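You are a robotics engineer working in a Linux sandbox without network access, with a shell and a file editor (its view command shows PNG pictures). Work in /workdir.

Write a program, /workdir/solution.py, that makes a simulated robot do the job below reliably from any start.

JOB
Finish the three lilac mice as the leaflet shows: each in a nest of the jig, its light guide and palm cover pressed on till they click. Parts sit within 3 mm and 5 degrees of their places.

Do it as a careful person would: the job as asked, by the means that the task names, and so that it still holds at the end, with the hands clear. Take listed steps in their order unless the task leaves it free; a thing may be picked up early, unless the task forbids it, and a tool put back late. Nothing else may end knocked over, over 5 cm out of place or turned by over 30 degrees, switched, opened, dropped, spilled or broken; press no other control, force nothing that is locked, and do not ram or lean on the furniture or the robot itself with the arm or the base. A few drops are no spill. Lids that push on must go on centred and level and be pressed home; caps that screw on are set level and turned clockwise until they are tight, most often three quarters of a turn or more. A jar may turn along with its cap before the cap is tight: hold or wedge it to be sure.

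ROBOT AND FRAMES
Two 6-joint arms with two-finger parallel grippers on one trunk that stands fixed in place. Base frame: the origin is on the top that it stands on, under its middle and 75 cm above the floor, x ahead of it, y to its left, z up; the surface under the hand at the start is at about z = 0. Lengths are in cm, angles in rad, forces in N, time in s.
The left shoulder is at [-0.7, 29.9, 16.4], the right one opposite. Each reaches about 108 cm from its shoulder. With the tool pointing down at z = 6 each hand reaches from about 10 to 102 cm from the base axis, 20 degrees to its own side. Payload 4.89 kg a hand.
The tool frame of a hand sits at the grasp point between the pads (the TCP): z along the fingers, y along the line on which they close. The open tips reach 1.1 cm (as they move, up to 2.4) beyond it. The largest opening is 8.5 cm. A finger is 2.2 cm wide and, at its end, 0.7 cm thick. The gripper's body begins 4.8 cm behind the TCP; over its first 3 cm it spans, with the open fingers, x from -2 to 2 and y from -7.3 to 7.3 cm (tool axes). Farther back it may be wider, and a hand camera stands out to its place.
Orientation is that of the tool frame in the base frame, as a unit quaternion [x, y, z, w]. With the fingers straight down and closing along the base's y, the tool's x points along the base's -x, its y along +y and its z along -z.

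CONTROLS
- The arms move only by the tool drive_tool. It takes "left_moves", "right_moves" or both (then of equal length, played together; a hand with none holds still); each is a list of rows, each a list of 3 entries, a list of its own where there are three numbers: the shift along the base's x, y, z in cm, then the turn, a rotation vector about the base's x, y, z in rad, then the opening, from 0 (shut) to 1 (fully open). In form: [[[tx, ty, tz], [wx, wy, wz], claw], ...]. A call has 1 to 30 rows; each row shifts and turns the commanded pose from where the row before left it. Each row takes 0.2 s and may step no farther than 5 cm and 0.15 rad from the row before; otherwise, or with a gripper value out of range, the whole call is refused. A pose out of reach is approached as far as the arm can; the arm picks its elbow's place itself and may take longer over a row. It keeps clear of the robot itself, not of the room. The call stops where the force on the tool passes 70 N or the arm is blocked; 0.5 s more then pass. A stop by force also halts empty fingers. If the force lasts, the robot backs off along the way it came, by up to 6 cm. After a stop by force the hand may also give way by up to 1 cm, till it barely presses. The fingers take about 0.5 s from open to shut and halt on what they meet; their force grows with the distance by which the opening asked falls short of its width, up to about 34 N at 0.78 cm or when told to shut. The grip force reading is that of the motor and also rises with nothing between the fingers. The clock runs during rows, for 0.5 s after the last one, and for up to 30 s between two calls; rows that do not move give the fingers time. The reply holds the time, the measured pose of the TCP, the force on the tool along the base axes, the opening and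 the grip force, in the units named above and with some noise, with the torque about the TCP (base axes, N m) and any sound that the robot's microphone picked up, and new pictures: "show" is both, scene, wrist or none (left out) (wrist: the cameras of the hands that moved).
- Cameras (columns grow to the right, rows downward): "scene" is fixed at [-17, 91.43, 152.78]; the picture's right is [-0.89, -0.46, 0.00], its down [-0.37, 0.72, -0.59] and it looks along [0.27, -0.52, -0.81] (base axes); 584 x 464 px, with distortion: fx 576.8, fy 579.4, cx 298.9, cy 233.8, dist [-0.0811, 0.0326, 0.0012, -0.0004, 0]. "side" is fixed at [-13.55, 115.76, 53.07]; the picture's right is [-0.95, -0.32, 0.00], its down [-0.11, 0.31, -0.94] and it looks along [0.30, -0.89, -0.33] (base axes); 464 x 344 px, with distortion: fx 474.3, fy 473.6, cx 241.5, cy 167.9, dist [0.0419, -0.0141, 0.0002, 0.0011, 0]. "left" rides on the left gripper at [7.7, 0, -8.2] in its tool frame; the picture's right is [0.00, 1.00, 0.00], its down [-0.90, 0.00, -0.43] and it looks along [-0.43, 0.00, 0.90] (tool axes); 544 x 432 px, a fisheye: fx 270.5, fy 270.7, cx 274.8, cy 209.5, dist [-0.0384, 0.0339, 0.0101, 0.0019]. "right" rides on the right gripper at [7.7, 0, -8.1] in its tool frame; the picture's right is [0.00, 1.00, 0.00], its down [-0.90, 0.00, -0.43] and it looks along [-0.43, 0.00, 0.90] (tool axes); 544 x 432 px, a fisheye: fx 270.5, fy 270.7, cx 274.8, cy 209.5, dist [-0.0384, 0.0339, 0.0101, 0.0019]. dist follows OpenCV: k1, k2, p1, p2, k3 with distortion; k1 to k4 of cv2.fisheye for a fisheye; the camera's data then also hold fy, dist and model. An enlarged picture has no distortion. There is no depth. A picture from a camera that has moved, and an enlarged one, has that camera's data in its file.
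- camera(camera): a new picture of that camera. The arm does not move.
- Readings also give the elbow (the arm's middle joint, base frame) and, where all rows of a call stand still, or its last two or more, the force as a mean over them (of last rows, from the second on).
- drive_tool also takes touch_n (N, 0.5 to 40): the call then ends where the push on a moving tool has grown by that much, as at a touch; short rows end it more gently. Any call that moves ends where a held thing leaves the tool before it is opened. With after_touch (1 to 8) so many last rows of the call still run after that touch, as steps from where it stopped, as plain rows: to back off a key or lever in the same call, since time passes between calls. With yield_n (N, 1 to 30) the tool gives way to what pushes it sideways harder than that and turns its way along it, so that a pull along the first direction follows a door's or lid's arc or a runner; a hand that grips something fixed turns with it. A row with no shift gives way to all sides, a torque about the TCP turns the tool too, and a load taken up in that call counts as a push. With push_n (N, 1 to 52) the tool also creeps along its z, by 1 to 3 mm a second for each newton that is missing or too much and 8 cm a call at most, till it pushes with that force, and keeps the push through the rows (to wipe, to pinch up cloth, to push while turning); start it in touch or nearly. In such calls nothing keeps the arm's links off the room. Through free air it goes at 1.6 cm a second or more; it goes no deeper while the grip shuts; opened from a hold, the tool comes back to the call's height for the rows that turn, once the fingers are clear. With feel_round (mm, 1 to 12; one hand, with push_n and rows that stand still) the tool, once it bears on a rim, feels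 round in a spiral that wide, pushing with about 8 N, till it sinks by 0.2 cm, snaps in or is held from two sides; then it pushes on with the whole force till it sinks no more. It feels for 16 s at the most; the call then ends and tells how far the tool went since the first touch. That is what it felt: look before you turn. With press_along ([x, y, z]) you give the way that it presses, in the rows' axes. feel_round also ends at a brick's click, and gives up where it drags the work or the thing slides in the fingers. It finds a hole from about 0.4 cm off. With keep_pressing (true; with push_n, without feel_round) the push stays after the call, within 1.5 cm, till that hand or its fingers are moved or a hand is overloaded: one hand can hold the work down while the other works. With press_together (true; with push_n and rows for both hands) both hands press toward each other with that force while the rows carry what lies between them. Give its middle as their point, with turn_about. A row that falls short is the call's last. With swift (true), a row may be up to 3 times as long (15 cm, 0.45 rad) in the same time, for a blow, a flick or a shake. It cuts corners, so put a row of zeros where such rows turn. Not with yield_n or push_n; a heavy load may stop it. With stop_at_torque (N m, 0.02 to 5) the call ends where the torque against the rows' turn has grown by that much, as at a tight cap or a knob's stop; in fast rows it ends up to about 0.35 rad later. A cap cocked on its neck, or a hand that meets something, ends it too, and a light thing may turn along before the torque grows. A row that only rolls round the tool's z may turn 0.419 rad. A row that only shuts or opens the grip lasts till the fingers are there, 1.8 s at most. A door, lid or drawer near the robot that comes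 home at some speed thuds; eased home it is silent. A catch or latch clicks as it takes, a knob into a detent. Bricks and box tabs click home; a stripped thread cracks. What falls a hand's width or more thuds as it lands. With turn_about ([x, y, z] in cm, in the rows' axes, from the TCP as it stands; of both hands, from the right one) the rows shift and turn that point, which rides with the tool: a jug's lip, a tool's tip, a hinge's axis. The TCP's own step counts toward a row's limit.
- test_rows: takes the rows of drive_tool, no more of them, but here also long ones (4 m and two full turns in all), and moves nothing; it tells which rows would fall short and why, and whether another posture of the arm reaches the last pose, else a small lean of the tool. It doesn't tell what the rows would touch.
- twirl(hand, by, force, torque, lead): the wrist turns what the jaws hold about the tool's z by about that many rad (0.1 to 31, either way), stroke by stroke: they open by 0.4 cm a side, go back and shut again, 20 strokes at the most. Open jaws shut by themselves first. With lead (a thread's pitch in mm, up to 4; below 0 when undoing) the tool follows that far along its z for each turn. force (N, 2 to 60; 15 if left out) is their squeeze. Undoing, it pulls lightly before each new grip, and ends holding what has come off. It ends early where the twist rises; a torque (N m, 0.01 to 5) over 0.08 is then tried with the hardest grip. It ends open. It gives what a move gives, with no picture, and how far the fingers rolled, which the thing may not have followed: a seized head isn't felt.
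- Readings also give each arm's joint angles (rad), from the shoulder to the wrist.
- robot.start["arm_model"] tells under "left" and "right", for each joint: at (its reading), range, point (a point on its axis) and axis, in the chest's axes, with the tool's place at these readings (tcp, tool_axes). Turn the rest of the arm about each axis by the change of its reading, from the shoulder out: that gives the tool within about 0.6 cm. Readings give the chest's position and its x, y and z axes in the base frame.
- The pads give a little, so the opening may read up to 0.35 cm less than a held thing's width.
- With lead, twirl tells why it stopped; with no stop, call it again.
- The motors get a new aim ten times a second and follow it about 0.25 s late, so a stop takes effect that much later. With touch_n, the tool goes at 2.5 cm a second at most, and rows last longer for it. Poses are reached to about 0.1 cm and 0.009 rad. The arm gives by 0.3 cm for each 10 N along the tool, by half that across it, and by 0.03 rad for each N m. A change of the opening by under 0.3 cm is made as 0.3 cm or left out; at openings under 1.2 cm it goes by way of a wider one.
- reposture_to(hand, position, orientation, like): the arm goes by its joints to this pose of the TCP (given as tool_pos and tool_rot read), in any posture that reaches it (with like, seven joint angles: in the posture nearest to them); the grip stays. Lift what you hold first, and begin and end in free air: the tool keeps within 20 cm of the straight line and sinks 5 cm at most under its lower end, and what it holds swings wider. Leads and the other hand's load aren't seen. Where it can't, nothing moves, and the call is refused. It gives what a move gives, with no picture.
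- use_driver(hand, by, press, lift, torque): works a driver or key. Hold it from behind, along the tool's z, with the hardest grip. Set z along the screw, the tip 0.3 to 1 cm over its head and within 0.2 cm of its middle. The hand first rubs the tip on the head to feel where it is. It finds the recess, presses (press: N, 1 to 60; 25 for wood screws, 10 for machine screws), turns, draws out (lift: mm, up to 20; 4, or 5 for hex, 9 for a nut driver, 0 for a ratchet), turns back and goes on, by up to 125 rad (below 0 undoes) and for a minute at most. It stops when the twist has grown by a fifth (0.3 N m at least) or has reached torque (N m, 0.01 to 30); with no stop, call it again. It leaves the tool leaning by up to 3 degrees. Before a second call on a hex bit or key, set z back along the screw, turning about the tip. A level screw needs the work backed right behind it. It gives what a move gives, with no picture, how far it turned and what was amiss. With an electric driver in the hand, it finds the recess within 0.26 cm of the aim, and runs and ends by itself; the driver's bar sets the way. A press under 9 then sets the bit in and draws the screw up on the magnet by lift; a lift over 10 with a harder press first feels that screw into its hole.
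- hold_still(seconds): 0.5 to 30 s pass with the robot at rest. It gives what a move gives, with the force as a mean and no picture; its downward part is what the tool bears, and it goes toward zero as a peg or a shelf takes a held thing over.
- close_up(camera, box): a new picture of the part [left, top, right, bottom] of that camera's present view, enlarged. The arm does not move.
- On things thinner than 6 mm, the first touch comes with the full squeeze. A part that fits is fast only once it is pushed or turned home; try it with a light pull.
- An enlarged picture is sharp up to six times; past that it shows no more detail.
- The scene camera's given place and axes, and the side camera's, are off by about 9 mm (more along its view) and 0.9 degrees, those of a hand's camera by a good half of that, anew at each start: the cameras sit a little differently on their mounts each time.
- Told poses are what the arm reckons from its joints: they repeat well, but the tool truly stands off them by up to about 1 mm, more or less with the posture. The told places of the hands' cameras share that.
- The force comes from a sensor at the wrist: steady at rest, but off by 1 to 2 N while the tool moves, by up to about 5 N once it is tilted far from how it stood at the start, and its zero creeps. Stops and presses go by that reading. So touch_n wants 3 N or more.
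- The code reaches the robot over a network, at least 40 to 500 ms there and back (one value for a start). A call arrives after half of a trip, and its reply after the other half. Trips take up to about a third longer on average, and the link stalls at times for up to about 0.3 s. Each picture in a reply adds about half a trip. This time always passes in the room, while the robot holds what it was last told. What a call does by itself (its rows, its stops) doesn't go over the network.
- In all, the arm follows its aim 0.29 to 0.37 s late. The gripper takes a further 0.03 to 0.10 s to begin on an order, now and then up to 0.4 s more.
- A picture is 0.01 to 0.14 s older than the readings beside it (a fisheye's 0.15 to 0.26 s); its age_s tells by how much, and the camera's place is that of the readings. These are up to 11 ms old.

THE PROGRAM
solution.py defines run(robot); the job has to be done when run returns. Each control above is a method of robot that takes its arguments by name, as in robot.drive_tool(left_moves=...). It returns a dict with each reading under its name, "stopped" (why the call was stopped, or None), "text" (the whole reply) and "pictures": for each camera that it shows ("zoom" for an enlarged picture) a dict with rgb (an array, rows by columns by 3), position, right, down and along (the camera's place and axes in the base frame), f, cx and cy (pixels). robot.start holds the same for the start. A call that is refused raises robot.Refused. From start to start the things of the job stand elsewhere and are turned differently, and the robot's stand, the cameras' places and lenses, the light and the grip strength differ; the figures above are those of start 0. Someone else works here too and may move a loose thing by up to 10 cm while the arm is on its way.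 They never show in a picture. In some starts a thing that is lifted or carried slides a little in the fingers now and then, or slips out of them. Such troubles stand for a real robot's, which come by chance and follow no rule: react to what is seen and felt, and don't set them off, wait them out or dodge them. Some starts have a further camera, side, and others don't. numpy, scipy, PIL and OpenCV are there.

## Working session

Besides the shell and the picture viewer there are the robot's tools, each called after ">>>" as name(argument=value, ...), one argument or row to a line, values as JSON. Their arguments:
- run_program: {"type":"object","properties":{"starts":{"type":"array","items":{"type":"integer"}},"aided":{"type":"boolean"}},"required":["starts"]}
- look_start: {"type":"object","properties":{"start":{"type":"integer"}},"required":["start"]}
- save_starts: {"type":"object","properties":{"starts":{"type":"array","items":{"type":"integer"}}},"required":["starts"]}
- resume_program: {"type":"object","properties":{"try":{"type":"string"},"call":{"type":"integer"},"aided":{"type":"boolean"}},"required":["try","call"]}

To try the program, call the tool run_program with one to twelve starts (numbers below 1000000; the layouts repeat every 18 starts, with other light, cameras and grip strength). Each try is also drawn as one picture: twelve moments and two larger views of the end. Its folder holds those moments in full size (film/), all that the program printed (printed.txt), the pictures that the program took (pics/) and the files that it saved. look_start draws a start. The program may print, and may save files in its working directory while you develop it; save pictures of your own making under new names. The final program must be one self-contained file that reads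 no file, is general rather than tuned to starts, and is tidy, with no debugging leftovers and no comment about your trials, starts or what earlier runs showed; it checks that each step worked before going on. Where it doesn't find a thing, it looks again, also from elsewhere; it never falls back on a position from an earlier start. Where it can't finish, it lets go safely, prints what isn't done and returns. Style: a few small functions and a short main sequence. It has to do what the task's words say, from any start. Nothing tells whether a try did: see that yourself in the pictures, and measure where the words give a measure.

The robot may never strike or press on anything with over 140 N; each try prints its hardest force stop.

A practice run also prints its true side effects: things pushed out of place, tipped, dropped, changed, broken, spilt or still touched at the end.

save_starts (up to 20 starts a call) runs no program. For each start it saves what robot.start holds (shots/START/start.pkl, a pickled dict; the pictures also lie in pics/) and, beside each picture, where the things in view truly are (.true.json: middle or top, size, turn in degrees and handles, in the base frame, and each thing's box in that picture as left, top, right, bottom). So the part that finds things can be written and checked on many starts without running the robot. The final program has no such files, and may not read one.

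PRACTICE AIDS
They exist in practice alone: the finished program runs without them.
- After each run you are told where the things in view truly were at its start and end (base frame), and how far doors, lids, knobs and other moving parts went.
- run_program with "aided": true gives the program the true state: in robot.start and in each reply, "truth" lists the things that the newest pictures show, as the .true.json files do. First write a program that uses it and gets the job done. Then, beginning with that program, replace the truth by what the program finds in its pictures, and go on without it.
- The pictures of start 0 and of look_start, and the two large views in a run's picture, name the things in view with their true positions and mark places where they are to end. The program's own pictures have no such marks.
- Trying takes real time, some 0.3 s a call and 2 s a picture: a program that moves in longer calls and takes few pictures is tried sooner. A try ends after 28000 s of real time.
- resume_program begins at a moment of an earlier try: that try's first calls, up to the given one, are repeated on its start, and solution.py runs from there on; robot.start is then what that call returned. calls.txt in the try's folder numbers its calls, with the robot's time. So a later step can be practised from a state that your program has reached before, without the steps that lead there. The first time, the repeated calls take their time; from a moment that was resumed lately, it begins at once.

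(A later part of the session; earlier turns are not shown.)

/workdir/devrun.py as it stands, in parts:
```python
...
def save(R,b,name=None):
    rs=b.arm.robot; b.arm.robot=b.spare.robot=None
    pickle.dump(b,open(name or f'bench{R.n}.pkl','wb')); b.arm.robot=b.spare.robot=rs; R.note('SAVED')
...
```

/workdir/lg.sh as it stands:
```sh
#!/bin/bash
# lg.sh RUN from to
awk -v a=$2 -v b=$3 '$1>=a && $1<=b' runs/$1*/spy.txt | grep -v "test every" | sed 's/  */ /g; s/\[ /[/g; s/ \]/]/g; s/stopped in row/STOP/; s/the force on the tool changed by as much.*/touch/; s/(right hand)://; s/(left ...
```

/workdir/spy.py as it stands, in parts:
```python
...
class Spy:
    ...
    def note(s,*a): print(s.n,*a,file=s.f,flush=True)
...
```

>>> resume_program(
  try="032_start202",
  call=461,
  aided=true,
)

```text
start 202: the program ran to its end; ended at 1119 s after 97 calls; force stops 0; side effects: none; picture: runs/039_start202/film.png
truly, at the start (base frame, cm): bare lilac mouse middle [30.3, 33.0, 1.9], turned -107.0 degrees; bare lilac mouse middle [13.9, 3.5, 1.9], turned 29.0 degrees; bare lilac mouse middle [38.4, 47.7, 1.9], turned -143.0 degrees; pink light guide middle [28.8, -23.8, 1.6], turned -90.0 degrees; lilac palm cover middle [28.7, -34.3, 1.6], turned -95.0 degrees; pink light guide middle [37.0, -23.8, 1.6], turned -90.0 degrees; lilac palm cover middle [36.8, -34.5, 1.6], turned -89.0 degrees; pink light guide middle [45.2, -23.8, 1.6], turned -90.0 degrees; lilac palm cover middle [44.5, -33.2, 1.6], turned -87.0 degrees; leaflet middle [65.6, 0.2, 13.3], turned -88.0 degrees; yellow speed button middle [29.4, 33.2, 3.4], slid to -0.0 (shut 0.0, open 0.1); yellow thumb button middle [28.2, 30.4, 2.2], slid to -0.0 (shut 0.0, open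 0.1); left mouse button middle [27.2, 32.0, 2.7], turned to -0.0 degrees (shut 0.0, open 1.0); right mouse button middle [28.3, 35.5, 2.7], turned to -0.0 degrees (shut 0.0, open 1.0); scroll wheel middle [27.0, 34.0, 2.4], turned to -0.0 degrees (shut 0.0, open 360.0); yellow speed button middle [37.8, 48.5, 3.4], slid to -0.0 (shut 0.0, open 0.1)
truly, at the end (base frame, cm): bare lilac mouse middle [37.7, -9.9, 2.9], turned -90.0 degrees; bare lilac mouse middle [37.6, 10.1, 2.9], turned -89.0 degrees; bare lilac mouse middle [37.7, -0.1, 2.9], turned -89.0 degrees; pink light guide middle [38.6, 10.1, 3.8], turned -90.0 degrees; lilac palm cover middle [28.7, -34.3, 1.6], turned -95.0 degrees; pink light guide middle [38.7, 0.0, 3.8], turned -89.0 degrees; lilac palm cover middle [41.5, 0.0, 3.4], turned -89.0 degrees; pink light guide middle [38.8, -9.9, 3.8], turned -90.0 degrees; lilac palm cover middle [41.6, -9.9, 3.4], turned -90.0 degrees; yellow speed button middle [36.7, -0.1, 4.4], slid to -0.0 (shut 0.0, open 0.1); right mouse button middle [35.0, 1.7, 3.7], turned to -0.0 degrees (shut 0.0, open 1.0); left mouse button middle [35.0, -1.9, 3.7], turned to -0.0 degrees (shut 0.0, open 1.0); yellow thumb button middle [36.4, -3.2, 3.2], slid to -0.0 (shut 0.0, open 0.1); scroll wheel middle [34.2, -0.1, 3.4], turned to -0.0 degrees (shut 0.0, open 360.0); yellow thumb button middle [36.3, 7.0, 3.2], slid to -0.0 (shut 0.0, open 0.1); yellow speed button middle [36.8, -9.9, 4.4], slid to -0.0 (shut 0.0, open 0.1)
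truly, parts that move: yellow speed button slides from 0 (shut) to 1 (open) mm: -0 at the start, -0 to -0 on the way, -0 at the end; yellow thumb button slides from 0 (shut) to 1 (open) mm: -0 at the start, -0 to -0 on the way, -0 at the end; left mouse button turns from 0 (shut) to 1 (open) degrees: -0 at the start, -0 to -0 on the way, -0 at the end; right mouse button turns from 0 (shut) to 1 (open) degrees: -0 at the start, -0 to -0 on the way, -0 at the end; scroll wheel turns from 0 (shut) to 360 (open) degrees: -0 at the start, -0 to -0 on the way, -0 at the end; right mouse button turns from 0 (shut) to 1 (open) degrees: -0 at the start, -0 to -0 on the way, -0 at the end; left mouse button turns from 0 (shut) to 1 (open) degrees: -0 at the start, -0 to -0 on the way, -0 at the end; left mouse button turns from 0 (shut) to 1 (open) degrees: -0 at the start, -0 to -0 on the way, -0 at the end
93 DONE palm cover 0
calls 97 pics 15 t 1118.5 real 303
```

```bash
cd /workdir && ./lg.sh 039_start202 26 75 140 | cut -c1-150
```

```text
26 l 8 {'touch_n': 5} t 966.9 p [40.51, 31.58, 3.34] F [-0.4, -0.2, 1.6] w 6.16 g 9.3 
27 l 4 t 968.8 p [40.51, 31.57, 3.22] F [-0.3, 0.0, 0.0] w 7.56 g 0.2 
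28 l 5 t 970.7 p [40.45, 31.46, 8.24] F [-0.1, 0.4, -0.4] w 7.56 g 0.0 
30 l 4 t 972.6 p [40.46, 31.46, 8.24] F [0.1, 0.2, -0.3] w 7.56 g 0.1 
31 l 30 t 979.5 p [32.08, 35.67, 10.49] F [-1.0, 1.5, 1.0] w 7.56 g 0.0 
32 l 17 t 983.8 p [45.95, 36.97, 5.55] F [-2.8, 1.6, 2.3] w 7.56 g 0.1 
33 M pick_up l cover #4 m=0.97 at [39.81 31. 0.99 -132.78] d [0.19 0.15 0.15 -2.03 0.18 4.52] err [-0.09 0. -0.01] -177.8 tilt 156
34 l 7 t 986.5 p [43.49, 35.06, 4.15] F [-3.0, 2.3, 1.4] w 7.56 g 0.0 
35 l 17 {'touch_n': 6} t 990.8 p [40.97, 32.39, 2.78] F [-3.3, 2.0, 1.2] w 7.56 g 0.0 
36 M pick_up l cover #5 m=0.97 at [39.85 30.96 1.04 -132.65] d [-0.02 -0.06 -0.04 -0.12 0.06 0.09] err [-0.05 -0.04 0.04] -177.7 tilt 156
37 l 4 t 993.0 p [40.97, 32.39, 2.77] F [-2.8, 2.3, 1.5] w 7.56 g 0.1 
38 l 4 t 994.7 p [40.95, 32.39, 2.68] F [-3.0, 2.6, 1.4] w 7.56 g 0.1 
39 l 4 t 996.4 p [40.95, 32.38, 2.68] F [-3.0, 1.9, 1.3] w 7.56 g 0.0 
40 l 4 t 998.3 p [41.1, 32.39, 2.7] F [-2.5, 2.7, 3.0] w 6.16 g 9.6 
41 l 6 t 1000.3 p [41.04, 32.38, 10.46] F [-3.3, 2.1, 0.9] w 6.16 g 8.9 
42 l 30 t 1007.2 p [31.99, 29.74, 10.53] F [0.0, 0.9, 0.3] w 6.16 g 8.5 
43 l 12 t 1010.5 p [41.62, 29.3, 9.22] F [-0.1, 1.7, 1.2] w 6.16 g 8.6 
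44 l 5 t 1012.4 p [41.61, 29.31, 4.88] F [-0.3, 0.8, 0.8] w 6.16 g 8.7 
45 l 4 t 1014.1 p [41.61, 29.31, 4.89] F [-0.5, 1.0, 0.8] w 6.16 g 8.9 
46 l 4 t 1015.8 p [41.64, 29.4, 5.0] F [0.1, 0.9, 1.3] w 6.16 g 8.9 
47 l 9 {'touch_n': 5} t 1017.8 p [41.71, 29.26, 3.78] F [-0.2, 2.1, 1.3] w 6.16 g 9.1  STOP 7  touch
48 l 4 t 1019.7 p [41.72, 29.26, 3.79] F [-0.3, 1.9, 1.2] w 7.56 g 0.0 
49 l 5 t 1021.6 p [44.27, 26.68, 7.25] F [-0.6, 1.7, 0.4] w 7.56 g 0.1 
50 l 4 t 1023.5 p [44.27, 26.68, 7.24] F [-0.8, 1.7, 0.3] w 8.51 g 0.1 
52 l 30 t 1030.7 p [32.02, 33.71, 37.07] F [-0.2, 0.4, -0.7] w 8.51 g 0.0 
53 l 6 t 1032.7 p [31.99, 33.98, 38.08] F [-0.8, 0.4, -0.2] w 8.51 g 0.0 
55 R l palm c #7 m=[0.98] at [41.28 29.73 1.23 135.09 -9.21 -0.05] [41.3, 29.7, 1.2] 9
57 l 4 t 1036.8 p [31.99, 33.98, 38.08] F [-0.7, 0.1, -0.1] w 7.52 g 0.1 
58 l 12 t 1040.1 p [42.17, 28.88, 8.94] F [-0.3, 0.0, -0.3] w 7.52 g 0.1 
59 M pick_up l cover #8 m=0.98 at [41.31 29.7 1.15 135.05] d [-0.05 -0. -0.07 -0.05 0.56 -0.04] err [0.01 0. -0.05] 0.0 tilt 9
60 l 4 t 1042.4 p [42.08, 28.9, 5.86] F [-0.7, -0.5, 0.1] w 7.52 g 0.1 
61 l 17 {'touch_n': 6} t 1046.6 p [42.27, 28.87, 1.71] F [0.0, 0.2, -0.2] w 7.52 g 0.1 
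62 M pick_up l cover #9 m=0.98 at [41.26 29.71 1.09 135.12] d [0.02 0.03 -0.06 0.07 0.47 0.02] err [-0.04 0.01 -0.11] 0.1 tilt 9
63 l 4 t 1048.8 p [42.15, 28.79, 1.89] F [0.1, 0.0, -0.4] w 7.52 g 0.1 
64 l 4 t 1050.5 p [42.19, 28.91, 1.91] F [0.6, -0.1, -1.1] w 7.52 g 0.2 
65 l 4 t 1052.2 p [42.06, 28.83, 1.81] F [-0.3, -0.3, -0.3] w 7.52 g 0.0 
66 l 4 t 1054.1 p [42.09, 28.86, 1.89] F [-0.7, 0.3, 2.8] w 6.12 g 9.9 
67 l 6 t 1056.2 p [42.11, 28.82, 10.43] F [-0.3, 0.5, -0.3] w 6.12 g 9.7 
68 l 30 t 1063.1 p [40.42, 0.06, 9.74] F [0.2, 0.1, -0.7] w 6.12 g 9.6 
69 l 1 t 1064.1 p [40.41, 0.06, 9.75] F [0.5, 0.3, -0.3] w 6.12 g 9.5 
70 l 10 {'touch_n': 8} t 1067.0 p [40.43, 0.0, 6.69] F [-0.9, 0.2, 0.2] w 6.52 g 20.9 
71 M check_hold l cover #10 m=0.76 at [41.55 0.02 5.79 -0.32] d [0.04 0.02 -0.03 -0.1 0.91 -0.23] err [-0.05 0.02 -0.11] -0.3 tilt 0
72 M seated l mouse #11 m=0.26 NONE at [37.12 0.38 1.69 11.51] d [-0.51 0.4 0.69 11.6 -10.3 -0.47] err [-0.81 0.32 0.66] 10.5 tilt 0
73 l 4 t 1073.3 p [40.4, -0.07, 5.53] F [0.0, 0.3, -0.1] w 6.52 g 21.2 
74 l 11 {'touch_n': 4} t 1076.4 p [40.38, -0.07, 4.41] F [-0.5, 0.5, 0.2] w 6.52 g 20.9 
75 l 4 t 1078.1 p [40.36, -0.08, 4.41] F [-0.6, -0.1, -0.2] w 6.52 g 20.8 
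```

```bash
cd /workdir && cat > plain.py <<'EOF'
"""dev: the real run(), logged, with the bench saved at each item"""
import devrun, main as M
def f(R):
    inst=M.install
    def install(b,kind,y):
        devrun.save(R,b); R.note('ITEM',kind.name,y); return inst(b,kind,y)
    M.install=install; M.run(R)
def run(robot): devrun.run(robot,f)
EOF
cat > solution.py <<'EOF'
import sys; sys.path.insert(0,'/workdir')
from plain import run
EOF
cp main.py keep/main_040.py
```

```text
(no output)
```

>>> run_program(
  starts=[300,301,302,303,304,305,306,307,308,309,310,311],
)

```text
start 300: the program ran to its end; ended at 820 s after 473 calls; force stops 0; side effects: none; picture: runs/040_start300/film.png
truly, at the start (base frame, cm): bare lilac mouse middle [45.4, 12.5, 1.9], turned -81.0 degrees; bare lilac mouse middle [34.3, 25.1, 1.9], turned -80.0 degrees; bare lilac mouse middle [41.5, 39.0, 1.9], turned -72.0 degrees; pink light guide middle [28.8, -33.8, 1.6], turned -90.0 degrees; lilac palm cover middle [28.2, -42.4, 1.6], turned -92.0 degrees; pink light guide middle [37.0, -33.8, 1.6], turned -90.0 degrees; lilac palm cover middle [35.5, -44.1, 1.6], turned -84.0 degrees; pink light guide middle [45.2, -33.8, 1.6], turned -90.0 degrees; lilac palm cover middle [44.3, -43.0, 1.6], turned -60.0 degrees; yellow speed button middle [44.4, 12.4, 3.4], slid to -0.0 (shut 0.0, open 0.1); yellow thumb button middle [44.6, 9.3, 2.2], slid to -0.0 (shut 0.0, open 0.1); left mouse button middle [43.1, 10.3, 2.7], turned to -0.0 degrees (shut 0.0, open 1.0); right mouse button middle [42.5, 13.9, 2.7], turned to -0.0 degrees (shut 0.0, open 1.0); scroll wheel middle [42.0, 12.0, 2.4], turned to -0.0 degrees (shut 0.0, open 360.0); leaflet middle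 [64.5, -17.3, 13.3], turned -87.0 degrees; brass weight middle [43.0, -80.0, 0.8], turned -90.0 degrees
truly, at the end (base frame, cm): bare lilac mouse middle [37.6, -20.0, 2.9], turned -91.0 degrees; bare lilac mouse middle [37.7, -9.9, 2.9], turned -90.0 degrees; bare lilac mouse middle [37.6, 0.0, 2.9], turned -90.0 degrees; pink light guide middle [38.7, 0.0, 3.8], turned -90.0 degrees; lilac palm cover middle [41.5, 0.0, 3.4], turned -89.0 degrees; pink light guide middle [38.7, -9.9, 3.8], turned -91.0 degrees; lilac palm cover middle [41.5, -9.9, 3.4], turned -90.0 degrees; pink light guide middle [38.7, -20.0, 3.8], turned -91.0 degrees; lilac palm cover middle [41.5, -20.0, 3.4], turned -90.0 degrees; yellow speed button middle [36.7, 0.0, 4.4], slid to -0.0 (shut 0.0, open 0.1); left mouse button middle [35.0, -1.9, 3.7], turned to -0.0 degrees (shut 0.0, open 1.0); right mouse button middle [35.0, 1.8, 3.7], turned to -0.0 degrees (shut 0.0, open 1.0); yellow speed button middle [36.7, -9.9, 4.4], slid to -0.0 (shut 0.0, open 0.1); yellow thumb button middle [36.4, -3.1, 3.2], slid to -0.0 (shut 0.0, open 0.1); scroll wheel middle [34.2, 0.0, 3.4], turned to -0.0 degrees (shut 0.0, open 360.0); right mouse button middle [35.0, -8.1, 3.7], turned to -0.0 degrees (shut 0.0, open 1.0)
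truly, parts that move: yellow speed button slides from 0 (shut) to 1 (open) mm: -0 at the start, -0 to -0 on the way, -0 at the end; yellow thumb button slides from 0 (shut) to 1 (open) mm: -0 at the start, -0 to -0 on the way, -0 at the end; left mouse button turns from 0 (shut) to 1 (open) degrees: -0 at the start, -0 to -0 on the way, -0 at the end; right mouse button turns from 0 (shut) to 1 (open) degrees: -0 at the start, -0 to -0 on the way, -0 at the end; scroll wheel turns from 0 (shut) to 360 (open) degrees: -0 at the start, -0.2 to -0 on the way, -0 at the end; right mouse button turns from 0 (shut) to 1 (open) degrees: -0 at the start, -0 to -0 on the way, -0 at the end; right mouse button turns from 0 (shut) to 1 (open) degrees: -0 at the start, -0 to -0 on the way, -0 at the end; left mouse button turns from 0 (shut) to 1 (open) degrees: -0 at the start, -0 to -0 on the way, -0 at the end
98 left : stopped in row 10 (left hand): held thing lef
calls 473 pics 93 t 820.1 real 1224

start 301: the program ran to its end; ended at 879 s after 461 calls; force stops 1, the hardest at 70 N; side effects: none; picture: runs/040_start301/film.png
truly, at the start (base frame, cm): bare lilac mouse middle [5.2, 18.4, 1.9], turned 88.0 degrees; bare lilac mouse middle [21.7, 42.6, 1.9], turned -100.0 degrees; bare lilac mouse middle [29.9, 54.7, 1.9], turned -75.0 degrees; pink light guide middle [18.8, -18.8, 1.6], turned -90.0 degrees; lilac palm cover middle [18.7, -29.3, 1.6], turned -95.0 degrees; pink light guide middle [27.0, -18.8, 1.6], turned -90.0 degrees; lilac palm cover middle [26.1, -29.3, 1.6], turned -87.0 degrees; pink light guide middle [35.2, -18.8, 1.6], turned -90.0 degrees; lilac palm cover middle [35.7, -29.2, 1.6], turned -85.0 degrees;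 leaflet middle [56.2, 5.3, 13.3], turned -87.0 degrees
truly, at the end (base frame, cm): bare lilac mouse middle [27.7, 15.1, 2.9], turned -90.0 degrees; bare lilac mouse middle [27.7, -4.9, 2.9], turned -90.0 degrees; bare lilac mouse middle [27.7, 5.0, 2.9], turned -91.0 degrees; pink light guide middle [28.8, 15.0, 3.8], turned -91.0 degrees; lilac palm cover middle [31.6, 15.0, 3.4], turned -90.0 degrees; pink light guide middle [28.7, 4.9, 3.8], turned -92.0 degrees; lilac palm cover middle [31.5, 4.9, 3.4], turned -90.0 degrees; pink light guide middle [28.7, -4.9, 3.8], turned -90.0 degrees; lilac palm cover middle [31.5, -4.9, 3.4], turned -90.0 degrees; yellow speed button middle [26.8, 15.1, 4.4], slid to -0.0 (shut 0.0, open 0.1); left mouse button middle [25.1, 13.2, 3.7], turned to -0.0 degrees (shut 0.0, open 1.0); right mouse button middle [25.1, 16.9, 3.7], turned to -0.0 degrees (shut 0.0, open 1.0); yellow thumb button middle [26.4, 12.0, 3.2], slid to -0.0 (shut 0.0, open 0.1); scroll wheel middle [24.3, 15.1, 3.4], turned to 0.0 degrees (shut 0.0, open 360.0); yellow speed button middle [26.7, 5.0, 4.4], slid to -0.0 (shut 0.0, open 0.1); right mouse button middle [25.0, 6.8, 3.7], turned to -0.0 degrees (shut 0.0, open 1.0)
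truly, parts that move: yellow speed button slides from 0 (shut) to 1 (open) mm: -0 at the start, -0 to -0 on the way, -0 at the end; yellow thumb button slides from 0 (shut) to 1 (open) mm: -0 at the start, -0 to -0 on the way, -0 at the end; left mouse button turns from 0 (shut) to 1 (open) degrees: -0 at the start, -0 to -0 on the way, -0 at the end; scroll wheel turns from 0 (shut) to 360 (open) degrees: -0 at the start, -0 to -0 on the way, 0 at the end; right mouse button turns from 0 (shut) to 1 (open) degrees: -0 at the start, -0 to -0 on the way, -0 at the end; left mouse button turns from 0 (shut) to 1 (open) degrees: -0 at the start, -0 to -0 on the way, -0 at the end; left mouse button turns from 0 (shut) to 1 (open) degrees: -0 at the start, -0 to -0 on the way, -0 at the end; right mouse button turns from 0 (shut) to 1 (open) degrees: -0 at the start, -0 to -0 on the way, -0 at the end
calls 461 pics 94 t 879.0 real 1336

start 302: the program ran to its end; ended at 831 s after 463 calls; force stops 0; side effects: none; picture: runs/040_start302/film.png
truly, at the start (base frame, cm): bare lilac mouse middle [41.3, 20.6, 1.9], turned 35.0 degrees; bare lilac mouse middle [10.9, 0.2, 1.9], turned -166.0 degrees; bare lilac mouse middle [22.6, 37.0, 1.9], turned -34.0 degrees; pink light guide middle [23.8, -28.8, 1.6], turned -90.0 degrees; lilac palm cover middle [22.7, -38.6, 1.6], turned -93.0 degrees; pink light guide middle [32.0, -28.8, 1.6], turned -90.0 degrees; lilac palm cover middle [31.9, -39.3, 1.6], turned -87.0 degrees; pink light guide middle [40.2, -28.8, 1.6], turned -90.0 degrees; lilac palm cover middle [40.3, -38.9, 1.6], turned -88.0 degrees; leaflet middle [60.9, 0.9, 13.3], turned -95.0 degrees; left mouse button middle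 [44.3, 19.4, 2.7], turned to -0.0 degrees (shut 0.0, open 1.0); scroll wheel middle [43.2, 17.7, 2.4], turned to -0.0 degrees (shut 0.0, open 360.0); yellow speed button middle [41.8, 19.8, 3.4], slid to -0.0 (shut 0.0, open 0.1); right mouse button middle [41.3, 17.4, 2.7], turned to -0.0 degrees (shut 0.0, open 1.0); brass weight middle [38.0, -75.0, 0.8], turned -90.0 degrees; yellow scroll wheel middle [31.0, -74.5, 1.8], turned -90.0 degrees
truly, at the end (base frame, cm): bare lilac mouse middle [32.6, -15.1, 2.9], turned -90.0 degrees; bare lilac mouse middle [32.7, 4.9, 2.9], turned -90.0 degrees; bare lilac mouse middle [32.7, -5.0, 2.9], turned -90.0 degrees; pink light guide middle [33.7, 4.9, 3.8], turned -90.0 degrees; lilac palm cover middle [36.5, 4.9, 3.4], turned -89.0 degrees; pink light guide middle [33.8, -5.0, 3.8], turned -90.0 degrees; lilac palm cover middle [36.6, -5.0, 3.4], turned -90.0 degrees; pink light guide middle [33.7, -15.1, 3.8], turned -89.0 degrees; lilac palm cover middle [36.5, -15.0, 3.4], turned -89.0 degrees; yellow speed button middle [31.7, 4.9, 4.4], slid to -0.0 (shut 0.0, open 0.1); right mouse button middle [30.0, 6.7, 3.7], turned to -0.0 degrees (shut 0.0, open 1.0); left mouse button middle [30.0, 3.1, 3.7], turned to -0.0 degrees (shut 0.0, open 1.0); yellow thumb button middle [31.4, 1.8, 3.2], slid to -0.0 (shut 0.0, open 0.1); yellow speed button middle [31.7, -5.0, 4.4], slid to -0.0 (shut 0.0, open 0.1); scroll wheel middle [29.2, 4.9, 3.4], turned to -0.0 degrees (shut 0.0, open 360.0); right mouse button middle [30.0, -3.2, 3.7], turned to -0.0 degrees (shut 0.0, open 1.0)
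truly, parts that move: left mouse button turns from 0 (shut) to 1 (open) degrees: -0 at the start, -0 to -0 on the way, -0 at the end; scroll wheel turns from 0 (shut) to 360 (open) degrees: -0 at the start, -0 to -0 on the way, -0 at the end; yellow speed button slides from 0 (shut) to 1 (open) mm: -0 at the start, -0 to -0 on the way, -0 at the end; right mouse button turns from 0 (shut) to 1 (open) degrees: -0 at the start, -0 to -0 on the way, -0 at the end; left mouse button turns from 0 (shut) to 1 (open) degrees: -0 at the start, -0 to -0 on the way, -0 at the end; yellow thumb button slides from 0 (shut) to 1 (open) mm: -0 at the start, -0 to -0 on the way, -0 at the end; left mouse button turns from 0 (shut) to 1 (open) degrees: -0 at the start, -0 to -0 on the way, -0 at the end; right mouse button turns from 0 (shut) to 1 (open) degrees: -0 at the start, -0 to -0 on the way, -0 at the end
calls 463 pics 90 t 831.4 real 1261

start 303: the program ran to its end; ended at 963 s after 574 calls; force stops 0; side effects: none; picture: runs/040_start303/film.png
truly, at the start (base frame, cm): bare lilac mouse middle [34.0, 19.2, 1.9], turned -112.0 degrees; bare lilac mouse middle [13.7, 26.8, 1.9], turned 94.0 degrees; bare lilac mouse middle [40.3, 39.0, 1.9], turned -158.0 degrees; pink light guide middle [18.8, -28.8, 1.6], turned -90.0 degrees; lilac palm cover middle [19.2, -39.2, 1.6], turned -94.0 degrees; pink light guide middle [27.0, -28.8, 1.6], turned -90.0 degrees; lilac palm cover middle [27.4, -38.8, 1.6], turned -96.0 degrees; pink light guide middle [35.2, -28.8, 1.6], turned -90.0 degrees; lilac palm cover middle [35.1, -39.3, 1.6], turned -84.0 degrees; leaflet middle [54.0, -2.2, 13.3], turned -92.0 degrees; yellow speed button middle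 [33.1, 19.5, 3.4], slid to -0.0 (shut 0.0, open 0.1); yellow thumb button middle [31.6, 16.8, 2.2], slid to -0.0 (shut 0.0, open 0.1); left mouse button middle [30.8, 18.5, 2.7], turned to -0.0 degrees (shut 0.0, open 1.0); right mouse button middle [32.2, 21.9, 2.7], turned to -0.0 degrees (shut 0.0, open 1.0); scroll wheel middle [30.8, 20.5, 2.4], turned to -0.0 degrees (shut 0.0, open 360.0); brass weight middle [33.0, -75.0, 0.8], turned -90.0 degrees
truly, at the end (base frame, cm): bare lilac mouse middle [27.6, -15.0, 2.9], turned -90.0 degrees; bare lilac mouse middle [27.7, 5.0, 2.9], turned -91.0 degrees; bare lilac mouse middle [27.6, -5.0, 2.9], turned -90.0 degrees; pink light guide middle [28.8, 5.0, 3.8], turned -91.0 degrees; lilac palm cover middle [31.6, 5.0, 3.4], turned -91.0 degrees; pink light guide middle [28.7, -5.0, 3.8], turned -90.0 degrees; lilac palm cover middle [31.5, -5.0, 3.4], turned -89.0 degrees; pink light guide middle [28.7, -15.0, 3.8], turned -90.0 degrees; lilac palm cover middle [31.5, -15.0, 3.4], turned -90.0 degrees; yellow speed button middle [26.8, 5.0, 4.4], slid to -0.0 (shut 0.0, open 0.1); left mouse button middle [25.1, 3.2, 3.7], turned to -0.0 degrees (shut 0.0, open 1.0); right mouse button middle [25.1, 6.9, 3.7], turned to -0.0 degrees (shut 0.0, open 1.0); yellow thumb button middle [26.5, 2.0, 3.2], slid to -0.0 (shut 0.0, open 0.1); yellow speed button middle [26.7, -5.0, 4.4], slid to -0.0 (shut 0.0, open 0.1); scroll wheel middle [24.3, 5.1, 3.4], turned to -0.0 degrees (shut 0.0, open 360.0); right mouse button middle [25.0, -3.1, 3.7], turned to -0.0 degrees (shut 0.0, open 1.0)
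truly, parts that move: yellow speed button slides from 0 (shut) to 1 (open) mm: -0 at the start, -0 to -0 on the way, -0 at the end; yellow thumb button slides from 0 (shut) to 1 (open) mm: -0 at the start, -0 to -0 on the way, -0 at the end; left mouse button turns from 0 (shut) to 1 (open) degrees: -0 at the start, -0 to -0 on the way, -0 at the end; right mouse button turns from 0 (shut) to 1 (open) degrees: -0 at the start, -0 to -0 on the way, -0 at the end; scroll wheel turns from 0 (shut) to 360 (open) degrees: -0 at the start, -0 to -0 on the way, -0 at the end; right mouse button turns from 0 (shut) to 1 (open) degrees: -0 at the start, -0 to -0 on the way, -0 at the end; right mouse button turns from 0 (shut) to 1 (open) degrees: -0 at the start, -0 to -0 on the way, -0 at the end; right mouse button turns from 0 (shut) to 1 (open) degrees: -0 at the start, -0 to -0 on the way, -0 at the end
calls 574 pics 96 t 962.6 real 1392

start 304: the program ran to its end; ended at 817 s after 416 calls; force stops 0; side effects: none; picture: runs/040_start304/film.png
truly, at the start (base frame, cm): bare lilac mouse middle [13.8, 0.5, 1.9], turned 149.0 degrees; bare lilac mouse middle [38.0, 27.1, 1.9], turned 159.0 degrees; bare lilac mouse middle [39.6, 48.7, 1.9], turned -53.0 degrees; pink light guide middle [28.8, -23.8, 1.6], turned -90.0 degrees; lilac palm cover middle [27.6, -34.0, 1.6], turned -96.0 degrees; pink light guide middle [37.0, -23.8, 1.6], turned -90.0 degrees; lilac palm cover middle [35.9, -32.4, 1.6], turned -92.0 degrees; pink light guide middle [45.2, -23.8, 1.6], turned -90.0 degrees; lilac palm cover middle [44.2, -33.5, 1.6], turned -105.0 degrees; leaflet middle [60.5, 7.1, 13.3], turned -74.0 degrees; right mouse button middle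 [40.6, 28.9, 2.7], turned to -0.0 degrees (shut 0.0, open 1.0); yellow speed button middle [38.3, 28.0, 3.4], slid to -0.0 (shut 0.0, open 0.1); scroll wheel middle [39.2, 30.3, 2.4], turned to -0.0 degrees (shut 0.0, open 360.0); left mouse button middle [37.2, 30.2, 2.7], turned to -0.0 degrees (shut 0.0, open 1.0)
truly, at the end (base frame, cm): bare lilac mouse middle [37.6, 9.9, 2.9], turned -90.0 degrees; bare lilac mouse middle [37.6, -10.0, 2.9], turned -90.0 degrees; bare lilac mouse middle [37.7, 0.0, 2.9], turned -90.0 degrees; pink light guide middle [28.8, -23.8, 1.6], turned -90.0 degrees; lilac palm cover middle [27.6, -34.0, 1.6], turned -96.0 degrees; pink light guide middle [34.5, -15.5, 1.2], turned 58.0 degrees; lilac palm cover middle [35.9, -32.4, 1.6], turned -92.0 degrees; pink light guide middle [38.6, -10.0, 3.8], turned -89.0 degrees; lilac palm cover middle [44.2, -33.5, 1.6], turned -105.0 degrees; yellow speed button middle [36.6, -10.0, 4.4], slid to -0.0 (shut 0.0, open 0.1); left mouse button middle [34.9, -11.9, 3.7], turned to -0.0 degrees (shut 0.0, open 1.0); yellow thumb button middle [36.3, -13.1, 3.2], slid to -0.0 (shut 0.0, open 0.1); scroll wheel middle [34.1, -10.0, 3.4], turned to 0.1 degrees (shut 0.0, open 360.0); right mouse button middle [34.9, -8.2, 3.7], turned to -0.0 degrees (shut 0.0, open 1.0); left mouse button middle [35.1, -1.9, 3.7], turned to -0.0 degrees (shut 0.0, open 1.0); yellow thumb button middle [36.5, -3.1, 3.2], slid to -0.0 (shut 0.0, open 0.1)
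truly, parts that move: right mouse button turns from 0 (shut) to 1 (open) degrees: -0 at the start, -0 to -0 on the way, -0 at the end; yellow speed button slides from 0 (shut) to 1 (open) mm: -0 at the start, -0 to -0 on the way, -0 at the end; scroll wheel turns from 0 (shut) to 360 (open) degrees: -0 at the start, -0 to 0.1 on the way, 0.1 at the end; left mouse button turns from 0 (shut) to 1 (open) degrees: -0 at the start, -0 to -0 on the way, -0 at the end; yellow thumb button slides from 0 (shut) to 1 (open) mm: -0 at the start, -0 to -0 on the way, -0 at the end; right mouse button turns from 0 (shut) to 1 (open) degrees: -0 at the start, -0 to -0 on the way, -0 at the end; right mouse button turns from 0 (shut) to 1 (open) degrees: -0 at the start, -0 to -0 on the way, -0 at the end; right mouse button turns from 0 (shut) to 1 (open) degrees: -0 at the start, -0 to -0 on the way, -0 at the end
211 left : stopped in row 9 (left hand): held thing left
231 fallen guide is not there.
248 fallen guide is not there.
265 fallen guide is not there.
282 fallen guide is not there.
299 fallen guide is not there.
316 fallen guide is not there.
333 fallen guide is not there.
350 fallen guide is not there.
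367 fallen guide is not there.
390 fallen guide was not gripped.
407 fallen guide is not there.
411 Stopped: guide could not be fitted. Not done: guide 
calls 416 pics 94 t 817.1 real 1233

start 305: the program ran to its end; ended at 860 s after 480 calls; force stops 0; side effects: none; picture: runs/040_start305/film.png
truly, at the start (base frame, cm): bare lilac mouse middle [13.2, -8.8, 1.9], turned -7.0 degrees; bare lilac mouse middle [13.8, 26.4, 1.9], turned 74.0 degrees; bare lilac mouse middle [35.2, 46.3, 1.9], turned 66.0 degrees; pink light guide middle [23.8, -28.8, 1.6], turned -90.0 degrees; lilac palm cover middle [23.5, -39.0, 1.6], turned -92.0 degrees; pink light guide middle [32.0, -28.8, 1.6], turned -90.0 degrees; lilac palm cover middle [31.2, -37.1, 1.6], turned -94.0 degrees; pink light guide middle [40.2, -28.8, 1.6], turned -90.0 degrees; lilac palm cover middle [38.9, -39.1, 1.6], turned -88.0 degrees; leaflet middle [56.0, -9.3, 13.3], turned -81.0 degrees; brass weight middle [38.0, -75.0, 0.8], turned -90.0 degrees; yellow scroll wheel middle [31.0, -74.5, 1.8], turned -90.0 degrees
truly, at the end (base frame, cm): bare lilac mouse middle [32.7, 5.0, 2.9], turned -90.0 degrees; bare lilac mouse middle [32.7, -5.1, 2.9], turned -90.0 degrees; bare lilac mouse middle [32.8, -15.0, 2.9], turned -90.0 degrees; pink light guide middle [33.8, 5.0, 3.8], turned -90.0 degrees; lilac palm cover middle [36.6, 5.0, 3.4], turned -90.0 degrees; pink light guide middle [33.7, -5.1, 3.8], turned -90.0 degrees; lilac palm cover middle [36.5, -5.1, 3.4], turned -89.0 degrees; pink light guide middle [33.8, -15.0, 3.8], turned -90.0 degrees; lilac palm cover middle [36.6, -15.0, 3.4], turned -89.0 degrees; yellow speed button middle [31.8, 5.0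, 4.4], slid to -0.0 (shut 0.0, open 0.1); right mouse button middle [30.1, 6.8, 3.7], turned to -0.0 degrees (shut 0.0, open 1.0); left mouse button middle [30.1, 3.2, 3.7], turned to -0.0 degrees (shut 0.0, open 1.0); yellow thumb button middle [31.5, 1.9, 3.2], slid to -0.0 (shut 0.0, open 0.1); scroll wheel middle [29.3, 5.0, 3.4], turned to -0.0 degrees (shut 0.0, open 360.0); yellow speed button middle [31.7, -5.1, 4.4], slid to -0.0 (shut 0.0, open 0.1); right mouse button middle [30.0, -3.2, 3.7], turned to -0.0 degrees (shut 0.0, open 1.0)
truly, parts that move: yellow speed button slides from 0 (shut) to 1 (open) mm: -0 at the start, -0 to -0 on the way, -0 at the end; left mouse button turns from 0 (shut) to 1 (open) degrees: -0 at the start, -0 to -0 on the way, -0 at the end; right mouse button turns from 0 (shut) to 1 (open) degrees: -0 at the start, -0 to -0 on the way, -0 at the end; scroll wheel turns from 0 (shut) to 360 (open) degrees: -0 at the start, -0 to -0 on the way, -0 at the end; yellow thumb button slides from 0 (shut) to 1 (open) mm: -0 at the start, -0 to -0 on the way, -0 at the end; left mouse button turns from 0 (shut) to 1 (open) degrees: -0 at the start, -0 to -0 on the way, -0 at the end; left mouse button turns from 0 (shut) to 1 (open) degrees: -0 at the start, -0 to -0 on the way, -0 at the end; right mouse button turns from 0 (shut) to 1 (open) degrees: -0 at the start, -0 to -0 on the way, -0 at the end
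calls 480 pics 92 t 860.3 real 1292

start 306: the program ran to its end; ended at 1183 s after 615 calls; force stops 0; side effects: none; picture: runs/040_start306/film.png
truly, at the start (base frame, cm): bare lilac mouse middle [26.8, 18.0, 1.9], turned -22.0 degrees; bare lilac mouse middle [42.2, 19.2, 1.9], turned -19.0 degrees; bare lilac mouse middle [23.6, 35.3, 1.9], turned 176.0 degrees; pink light guide middle [28.8, -33.8, 1.6], turned -90.0 degrees; lilac palm cover middle [28.0, -43.6, 1.6], turned -89.0 degrees; pink light guide middle [37.0, -33.8, 1.6], turned -90.0 degrees; lilac palm cover middle [36.7, -42.6, 1.6], turned -92.0 degrees; pink light guide middle [45.2, -33.8, 1.6], turned -90.0 degrees; lilac palm cover middle [45.7, -42.6, 1.6], turned -82.0 degrees; leaflet middle [65.3, -10.2, 13.3], turned -90.0 degrees; left mouse button middle [43.1, 16.1, 2.7], turned to -0.0 degrees (shut 0.0, open 1.0); scroll wheel middle [41.1, 16.0, 2.4], turned to -0.0 degrees (shut 0.0, open 360.0); yellow thumb button middle [44.7, 17.0, 2.2], slid to -0.0 (shut 0.0, open 0.1); yellow speed button middle [41.9, 18.3, 3.4], slid to -0.0 (shut 0.0, open 0.1); right mouse button middle [39.6, 17.3, 2.7], turned to -0.0 degrees (shut 0.0, open 1.0); yellow thumb button middle [29.2, 15.7, 2.2], slid to -0.0 (shut 0.0, open 0.1)
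truly, at the end (base frame, cm): bare lilac mouse middle [37.6, -10.0, 2.9], turned -89.0 degrees; bare lilac mouse middle [37.6, -20.0, 2.9], turned -90.0 degrees; bare lilac mouse middle [37.6, 0.0, 2.9], turned -90.0 degrees; pink light guide middle [38.7, -10.0, 3.8], turned -89.0 degrees; lilac palm cover middle [28.0, -43.6, 1.6], turned -89.0 degrees; pink light guide middle [36.1, -10.1, 5.0], turned -89.0 degrees; lilac palm cover middle [36.7, -42.6, 1.6], turned -92.0 degrees; pink light guide middle [38.7, -20.0, 3.8], turned -90.0 degrees; lilac palm cover middle [45.7, -42.6, 1.6], turned -82.0 degrees
truly, parts that move: left mouse button turns from 0 (shut) to 1 (open) degrees: -0 at the start, -0 to -0 on the way, -0 at the end; scroll wheel turns from 0 (shut) to 360 (open) degrees: -0 at the start, -0.8 to -0 on the way, -0 at the end; yellow thumb button slides from 0 (shut) to 1 (open) mm: -0 at the start, -0 to -0 on the way, -0 at the end; yellow speed button slides from 0 (shut) to 1 (open) mm: -0 at the start, -0 to -0 on the way, -0 at the end; right mouse button turns from 0 (shut) to 1 (open) degrees: -0 at the start, -0 to -0 on the way, -0 at the end; right mouse button turns from 0 (shut) to 1 (open) degrees: -0 at the start, -0 to -0 on the way, -0 at the end; right mouse button turns from 0 (shut) to 1 (open) degrees: -0 at the start, -0 to -0 on the way, -0 at the end; right mouse button turns from 0 (shut) to 1 (open) degrees: -0 at the start, -0 to -0 on the way, -0 at the end
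96 left : stopped in row 20 (left hand): held thing lef
152 right : stopped in row 8 (right hand): held thing le
254 right : stopped in row 14 (right hand): held thing l
338 no guide was found.
363 no guide was found.
388 no guide was found.
413 no guide was found.
437 no guide was found.
461 no guide was found.
485 no guide was found.
509 no guide was found.
535 no guide was found.
559 no guide was found.
582 no guide was found.
606 no guide was found.
610 Stopped: guide could not be fitted. Not done: guide 
calls 615 pics 146 t 1183.1 real 1713

start 307: the program ran to its end; ended at 883 s after 469 calls; force stops 1, the hardest at 70 N; side effects: none; picture: runs/040_start307/film.png
truly, at the start (base frame, cm): bare lilac mouse middle [31.9, 17.0, 1.9], turned -62.0 degrees; bare lilac mouse middle [18.2, 31.6, 1.9], turned 66.0 degrees; bare lilac mouse middle [37.8, 37.4, 1.9], turned 176.0 degrees; pink light guide middle [23.8, -28.8, 1.6], turned -90.0 degrees; lilac palm cover middle [24.6, -37.3, 1.6], turned -87.0 degrees; pink light guide middle [32.0, -28.8, 1.6], turned -90.0 degrees; lilac palm cover middle [31.9, -37.4, 1.6], turned -93.0 degrees; pink light guide middle [40.2, -28.8, 1.6], turned -90.0 degrees; lilac palm cover middle [39.4, -38.0, 1.6], turned -83.0 degrees; leaflet middle [58.0, -9.9, 13.3], turned -82.0 degrees; yellow thumb button middle [32.3, 13.7, 2.2], slid to -0.0 (shut 0.0, open 0.1); yellow speed button middle [31.1, 16.5, 3.4], slid to -0.0 (shut 0.0, open 0.1); left mouse button middle [30.4, 14.1, 2.7], turned to -0.0 degrees (shut 0.0, open 1.0); scroll wheel middle [28.9, 15.3, 2.4], turned to -0.0 degrees (shut 0.0, open 360.0); right mouse button middle [28.7, 17.3, 2.7], turned to -0.0 degrees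 (shut 0.0, open 1.0); yellow speed button middle [37.9, 38.4, 3.4], slid to -0.0 (shut 0.0, open 0.1)
truly, at the end (base frame, cm): bare lilac mouse middle [32.8, -15.0, 2.9], turned -90.0 degrees; bare lilac mouse middle [32.6, 4.9, 2.9], turned -90.0 degrees; bare lilac mouse middle [32.7, -5.0, 2.9], turned -90.0 degrees; pink light guide middle [33.6, 4.9, 3.8], turned -90.0 degrees; lilac palm cover middle [36.4, 4.9, 3.4], turned -90.0 degrees; pink light guide middle [33.8, -5.0, 3.8], turned -90.0 degrees; lilac palm cover middle [36.6, -5.0, 3.4], turned -89.0 degrees; pink light guide middle [33.8, -15.0, 3.8], turned -90.0 degrees; lilac palm cover middle [36.6, -15.0, 3.4], turned -89.0 degrees; yellow speed button middle [31.6, 4.9, 4.4], slid to -0.0 (shut 0.0, open 0.1); right mouse button middle [29.9, 6.7, 3.7], turned to -0.0 degrees (shut 0.0, open 1.0); left mouse button middle [29.9, 3.1, 3.7], turned to -0.0 degrees (shut 0.0, open 1.0); yellow speed button middle [31.7, -5.0, 4.4], slid to -0.0 (shut 0.0, open 0.1); yellow thumb button middle [31.3, 1.8, 3.2], slid to -0.0 (shut 0.0, open 0.1); scroll wheel middle [29.1, 4.9, 3.4], turned to -0.0 degrees (shut 0.0, open 360.0); right mouse button middle [30.0, -3.2, 3.7], turned to -0.0 degrees (shut 0.0, open 1.0)
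truly, parts that move: yellow thumb button slides from 0 (shut) to 1 (open) mm: -0 at the start, -0 to -0 on the way, -0 at the end; yellow speed button slides from 0 (shut) to 1 (open) mm: -0 at the start, -0 to -0 on the way, -0 at the end; left mouse button turns from 0 (shut) to 1 (open) degrees: -0 at the start, -0 to -0 on the way, -0 at the end; scroll wheel turns from 0 (shut) to 360 (open) degrees: -0 at the start, -0 to 0.3 on the way, -0 at the end; right mouse button turns from 0 (shut) to 1 (open) degrees: -0 at the start, -0 to -0 on the way, -0 at the end; left mouse button turns from 0 (shut) to 1 (open) degrees: -0 at the start, -0 to -0 on the way, -0 at the end; left mouse button turns from 0 (shut) to 1 (open) degrees: -0 at the start, -0 to -0 on the way, -0 at the end; right mouse button turns from 0 (shut) to 1 (open) degrees: -0 at the start, -0 to -0 on the way, -0 at the end
67 left : stopped in row 7 (left hand): held thing left
calls 469 pics 93 t 883.0 real 1321

start 308: the program ran to its end; ended at 725 s after 436 calls; force stops 1, the hardest at 70 N; side effects: none; picture: runs/040_start308/film.png
truly, at the start (base frame, cm): bare lilac mouse middle [13.8, 1.0, 1.9], turned -28.0 degrees; bare lilac mouse middle [30.1, 35.3, 1.9], turned -69.0 degrees; bare lilac mouse middle [49.9, 48.2, 1.9], turned 154.0 degrees; pink light guide middle [28.8, -23.8, 1.6], turned -90.0 degrees; lilac palm cover middle [29.3, -33.8, 1.6], turned -95.0 degrees; pink light guide middle [37.0, -23.8, 1.6], turned -90.0 degrees; lilac palm cover middle [36.9, -34.3, 1.6], turned -87.0 degrees; pink light guide middle [45.2, -23.8, 1.6], turned -90.0 degrees; lilac palm cover middle [45.9, -33.3, 1.6], turned -92.0 degrees; leaflet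 middle [65.5, -10.6, 13.3], turned -96.0 degrees; yellow thumb button middle [30.0, 32.0, 2.2], slid to -0.0 (shut 0.0, open 0.1); left mouse button middle [28.3, 32.6, 2.7], turned to -0.0 degrees (shut 0.0, open 1.0); yellow speed button middle [29.2, 35.0, 3.4], slid to -0.0 (shut 0.0, open 0.1); yellow speed button middle [50.3, 49.1, 3.4], slid to -0.0 (shut 0.0, open 0.1); right mouse button middle [52.7, 49.8, 2.7], turned to -0.0 degrees (shut 0.0, open 1.0); scroll wheel middle [26.9, 34.0, 2.4], turned to -0.0 degrees (shut 0.0, open 360.0)
truly, at the end (base frame, cm): bare lilac mouse middle [37.7, 0.1, 2.9], turned -90.0 degrees; bare lilac mouse middle [37.7, -10.0, 2.9], turned -90.0 degrees; bare lilac mouse middle [37.6, 10.0, 2.9], turned -89.0 degrees; pink light guide middle [38.7, 10.0, 3.8], turned -89.0 degrees; lilac palm cover middle [41.5, 10.1, 3.4], turned -89.0 degrees; pink light guide middle [38.8, 0.1, 3.8], turned -90.0 degrees; lilac palm cover middle [41.6, 0.1, 3.4], turned -89.0 degrees; pink light guide middle [38.7, -10.0, 3.8], turned -90.0 degrees; lilac palm cover middle [41.5, -10.0, 3.4], turned -89.0 degrees; yellow speed button middle [36.7, 10.0, 4.4], slid to -0.0 (shut 0.0, open 0.1); left mouse button middle [35.0, 8.2, 3.7], turned to -0.0 degrees (shut 0.0, open 1.0); right mouse button middle [35.0, 11.8, 3.7], turned to -0.0 degrees (shut 0.0, open 1.0); yellow thumb button middle [36.4, 6.9, 3.2], slid to -0.0 (shut 0.0, open 0.1); yellow speed button middle [36.8, 0.0, 4.4], slid to -0.0 (shut 0.0, open 0.1); scroll wheel middle [34.2, 10.0, 3.4], turned to -0.0 degrees (shut 0.0, open 360.0); right mouse button middle [35.1, 1.9, 3.7], turned to -0.0 degrees (shut 0.0, open 1.0)
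truly, parts that move: yellow thumb button slides from 0 (shut) to 1 (open) mm: -0 at the start, -0 to -0 on the way, -0 at the end; left mouse button turns from 0 (shut) to 1 (open) degrees: -0 at the start, -0 to -0 on the way, -0 at the end; yellow speed button slides from 0 (shut) to 1 (open) mm: -0 at the start, -0 to -0 on the way, -0 at the end; right mouse button turns from 0 (shut) to 1 (open) degrees: -0 at the start, -0 to -0 on the way, -0 at the end; scroll wheel turns from 0 (shut) to 360 (open) degrees: -0 at the start, -0 to -0 on the way, -0 at the end; left mouse button turns from 0 (shut) to 1 (open) degrees: -0 at the start, -0 to -0 on the way, -0 at the end; left mouse button turns from 0 (shut) to 1 (open) degrees: -0 at the start, -0 to -0 on the way, -0 at the end; scroll wheel turns from 0 (shut) to 360 (open) degrees: -0 at the start, -0 to -0 on the way, -0 at the end
calls 436 pics 96 t 724.5 real 1108

start 309: the program ran to its end; ended at 922 s after 443 calls; force stops 0; side effects: none; picture: runs/040_start309/film.png
truly, at the start (base frame, cm): bare lilac mouse middle [21.3, 15.9, 1.9], turned -54.0 degrees; bare lilac mouse middle [24.4, 29.7, 1.9], turned -86.0 degrees; bare lilac mouse middle [44.5, 42.4, 1.9], turned -91.0 degrees; pink light guide middle [23.8, -28.8, 1.6], turned -90.0 degrees; lilac palm cover middle [23.7, -39.3, 1.6], turned -95.0 degrees; pink light guide middle [32.0, -28.8, 1.6], turned -90.0 degrees; lilac palm cover middle [32.2, -39.0, 1.6], turned -92.0 degrees; pink light guide middle [40.2, -28.8, 1.6], turned -90.0 degrees; lilac palm cover middle [40.5, -38.0, 1.6], turned -76.0 degrees; leaflet middle [55.9, 6.8, 13.3], turned -90.0 degrees; brass weight middle [38.0,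 -75.0, 0.8], turned -90.0 degrees; yellow thumb button middle [22.1, 12.6, 2.2], slid to -0.0 (shut 0.0, open 0.1); left mouse button middle [20.2, 12.8, 2.7], turned to -0.0 degrees (shut 0.0, open 1.0); yellow speed button middle [20.5, 15.3, 3.4], slid to -0.0 (shut 0.0, open 0.1); yellow scroll wheel middle [31.0, -74.5, 1.8], turned -90.0 degrees; scroll wheel middle [18.5, 13.8, 2.4], turned to -0.0 degrees (shut 0.0, open 360.0)
truly, at the end (base frame, cm): bare lilac mouse middle [32.8, -5.0, 2.9], turned -90.0 degrees; bare lilac mouse middle [32.6, -15.1, 2.9], turned -90.0 degrees; bare lilac mouse middle [32.6, 4.9, 2.9], turned -90.0 degrees; pink light guide middle [33.7, 4.9, 3.8], turned -90.0 degrees; lilac palm cover middle [36.5, 4.9, 3.4], turned -90.0 degrees; pink light guide middle [33.8, -5.0, 3.8], turned -90.0 degrees; lilac palm cover middle [36.6, -5.0, 3.4], turned -89.0 degrees; pink light guide middle [33.6, -15.1, 3.8], turned -89.0 degrees; lilac palm cover middle [36.4, -15.1, 3.4], turned -89.0 degrees; yellow speed button middle [31.6, 4.9, 4.4], slid to -0.0 (shut 0.0, open 0.1); left mouse button middle [29.9, 3.1, 3.7], turned to -0.0 degrees (shut 0.0, open 1.0); right mouse button middle [30.0, 6.8, 3.7], turned to -0.0 degrees (shut 0.0, open 1.0); yellow speed button middle [31.8, -5.0, 4.4], slid to -0.0 (shut 0.0, open 0.1); yellow thumb button middle [31.3, 1.8, 3.2], slid to -0.0 (shut 0.0, open 0.1); scroll wheel middle [29.1, 4.9, 3.4], turned to 0.0 degrees (shut 0.0, open 360.0); leaflet middle [55.9, 6.8, 13.3], turned -90.0 degrees
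truly, parts that move: yellow thumb button slides from 0 (shut) to 1 (open) mm: -0 at the start, -0 to -0 on the way, -0 at the end; left mouse button turns from 0 (shut) to 1 (open) degrees: -0 at the start, -0 to -0 on the way, -0 at the end; yellow speed button slides from 0 (shut) to 1 (open) mm: -0 at the start, -0 to -0 on the way, -0 at the end; scroll wheel turns from 0 (shut) to 360 (open) degrees: -0 at the start, -0 to -0 on the way, 0 at the end; right mouse button turns from 0 (shut) to 1 (open) degrees: -0 at the start, -0 to -0 on the way, -0 at the end; right mouse button turns from 0 (shut) to 1 (open) degrees: -0 at the start, -0 to -0 on the way, -0 at the end; right mouse button turns from 0 (shut) to 1 (open) degrees: -0 at the start, -0 to -0 on the way, -0 at the end; left mouse button turns from 0 (shut) to 1 (open) degrees: -0 at the start, -0 to -0 on the way, -0 at the end
calls 443 pics 89 t 922.2 real 1332

start 310: the program ran to its end; ended at 774 s after 442 calls; force stops 0; side effects: none; picture: runs/040_start310/film.png
truly, at the start (base frame, cm): bare lilac mouse middle [30.3, 33.0, 1.9], turned -107.0 degrees; bare lilac mouse middle [13.9, 3.5, 1.9], turned 29.0 degrees; bare lilac mouse middle [38.4, 47.7, 1.9], turned -143.0 degrees; pink light guide middle [28.8, -23.8, 1.6], turned -90.0 degrees; lilac palm cover middle [28.7, -34.3, 1.6], turned -95.0 degrees; pink light guide middle [37.0, -23.8, 1.6], turned -90.0 degrees; lilac palm cover middle [36.8, -34.5, 1.6], turned -89.0 degrees; pink light guide middle [45.2, -23.8, 1.6], turned -90.0 degrees; lilac palm cover middle [44.5, -33.2, 1.6], turned -87.0 degrees; leaflet middle [65.6, 0.2, 13.3], turned -88.0 degrees; yellow speed button middle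 [29.4, 33.2, 3.4], slid to -0.0 (shut 0.0, open 0.1)
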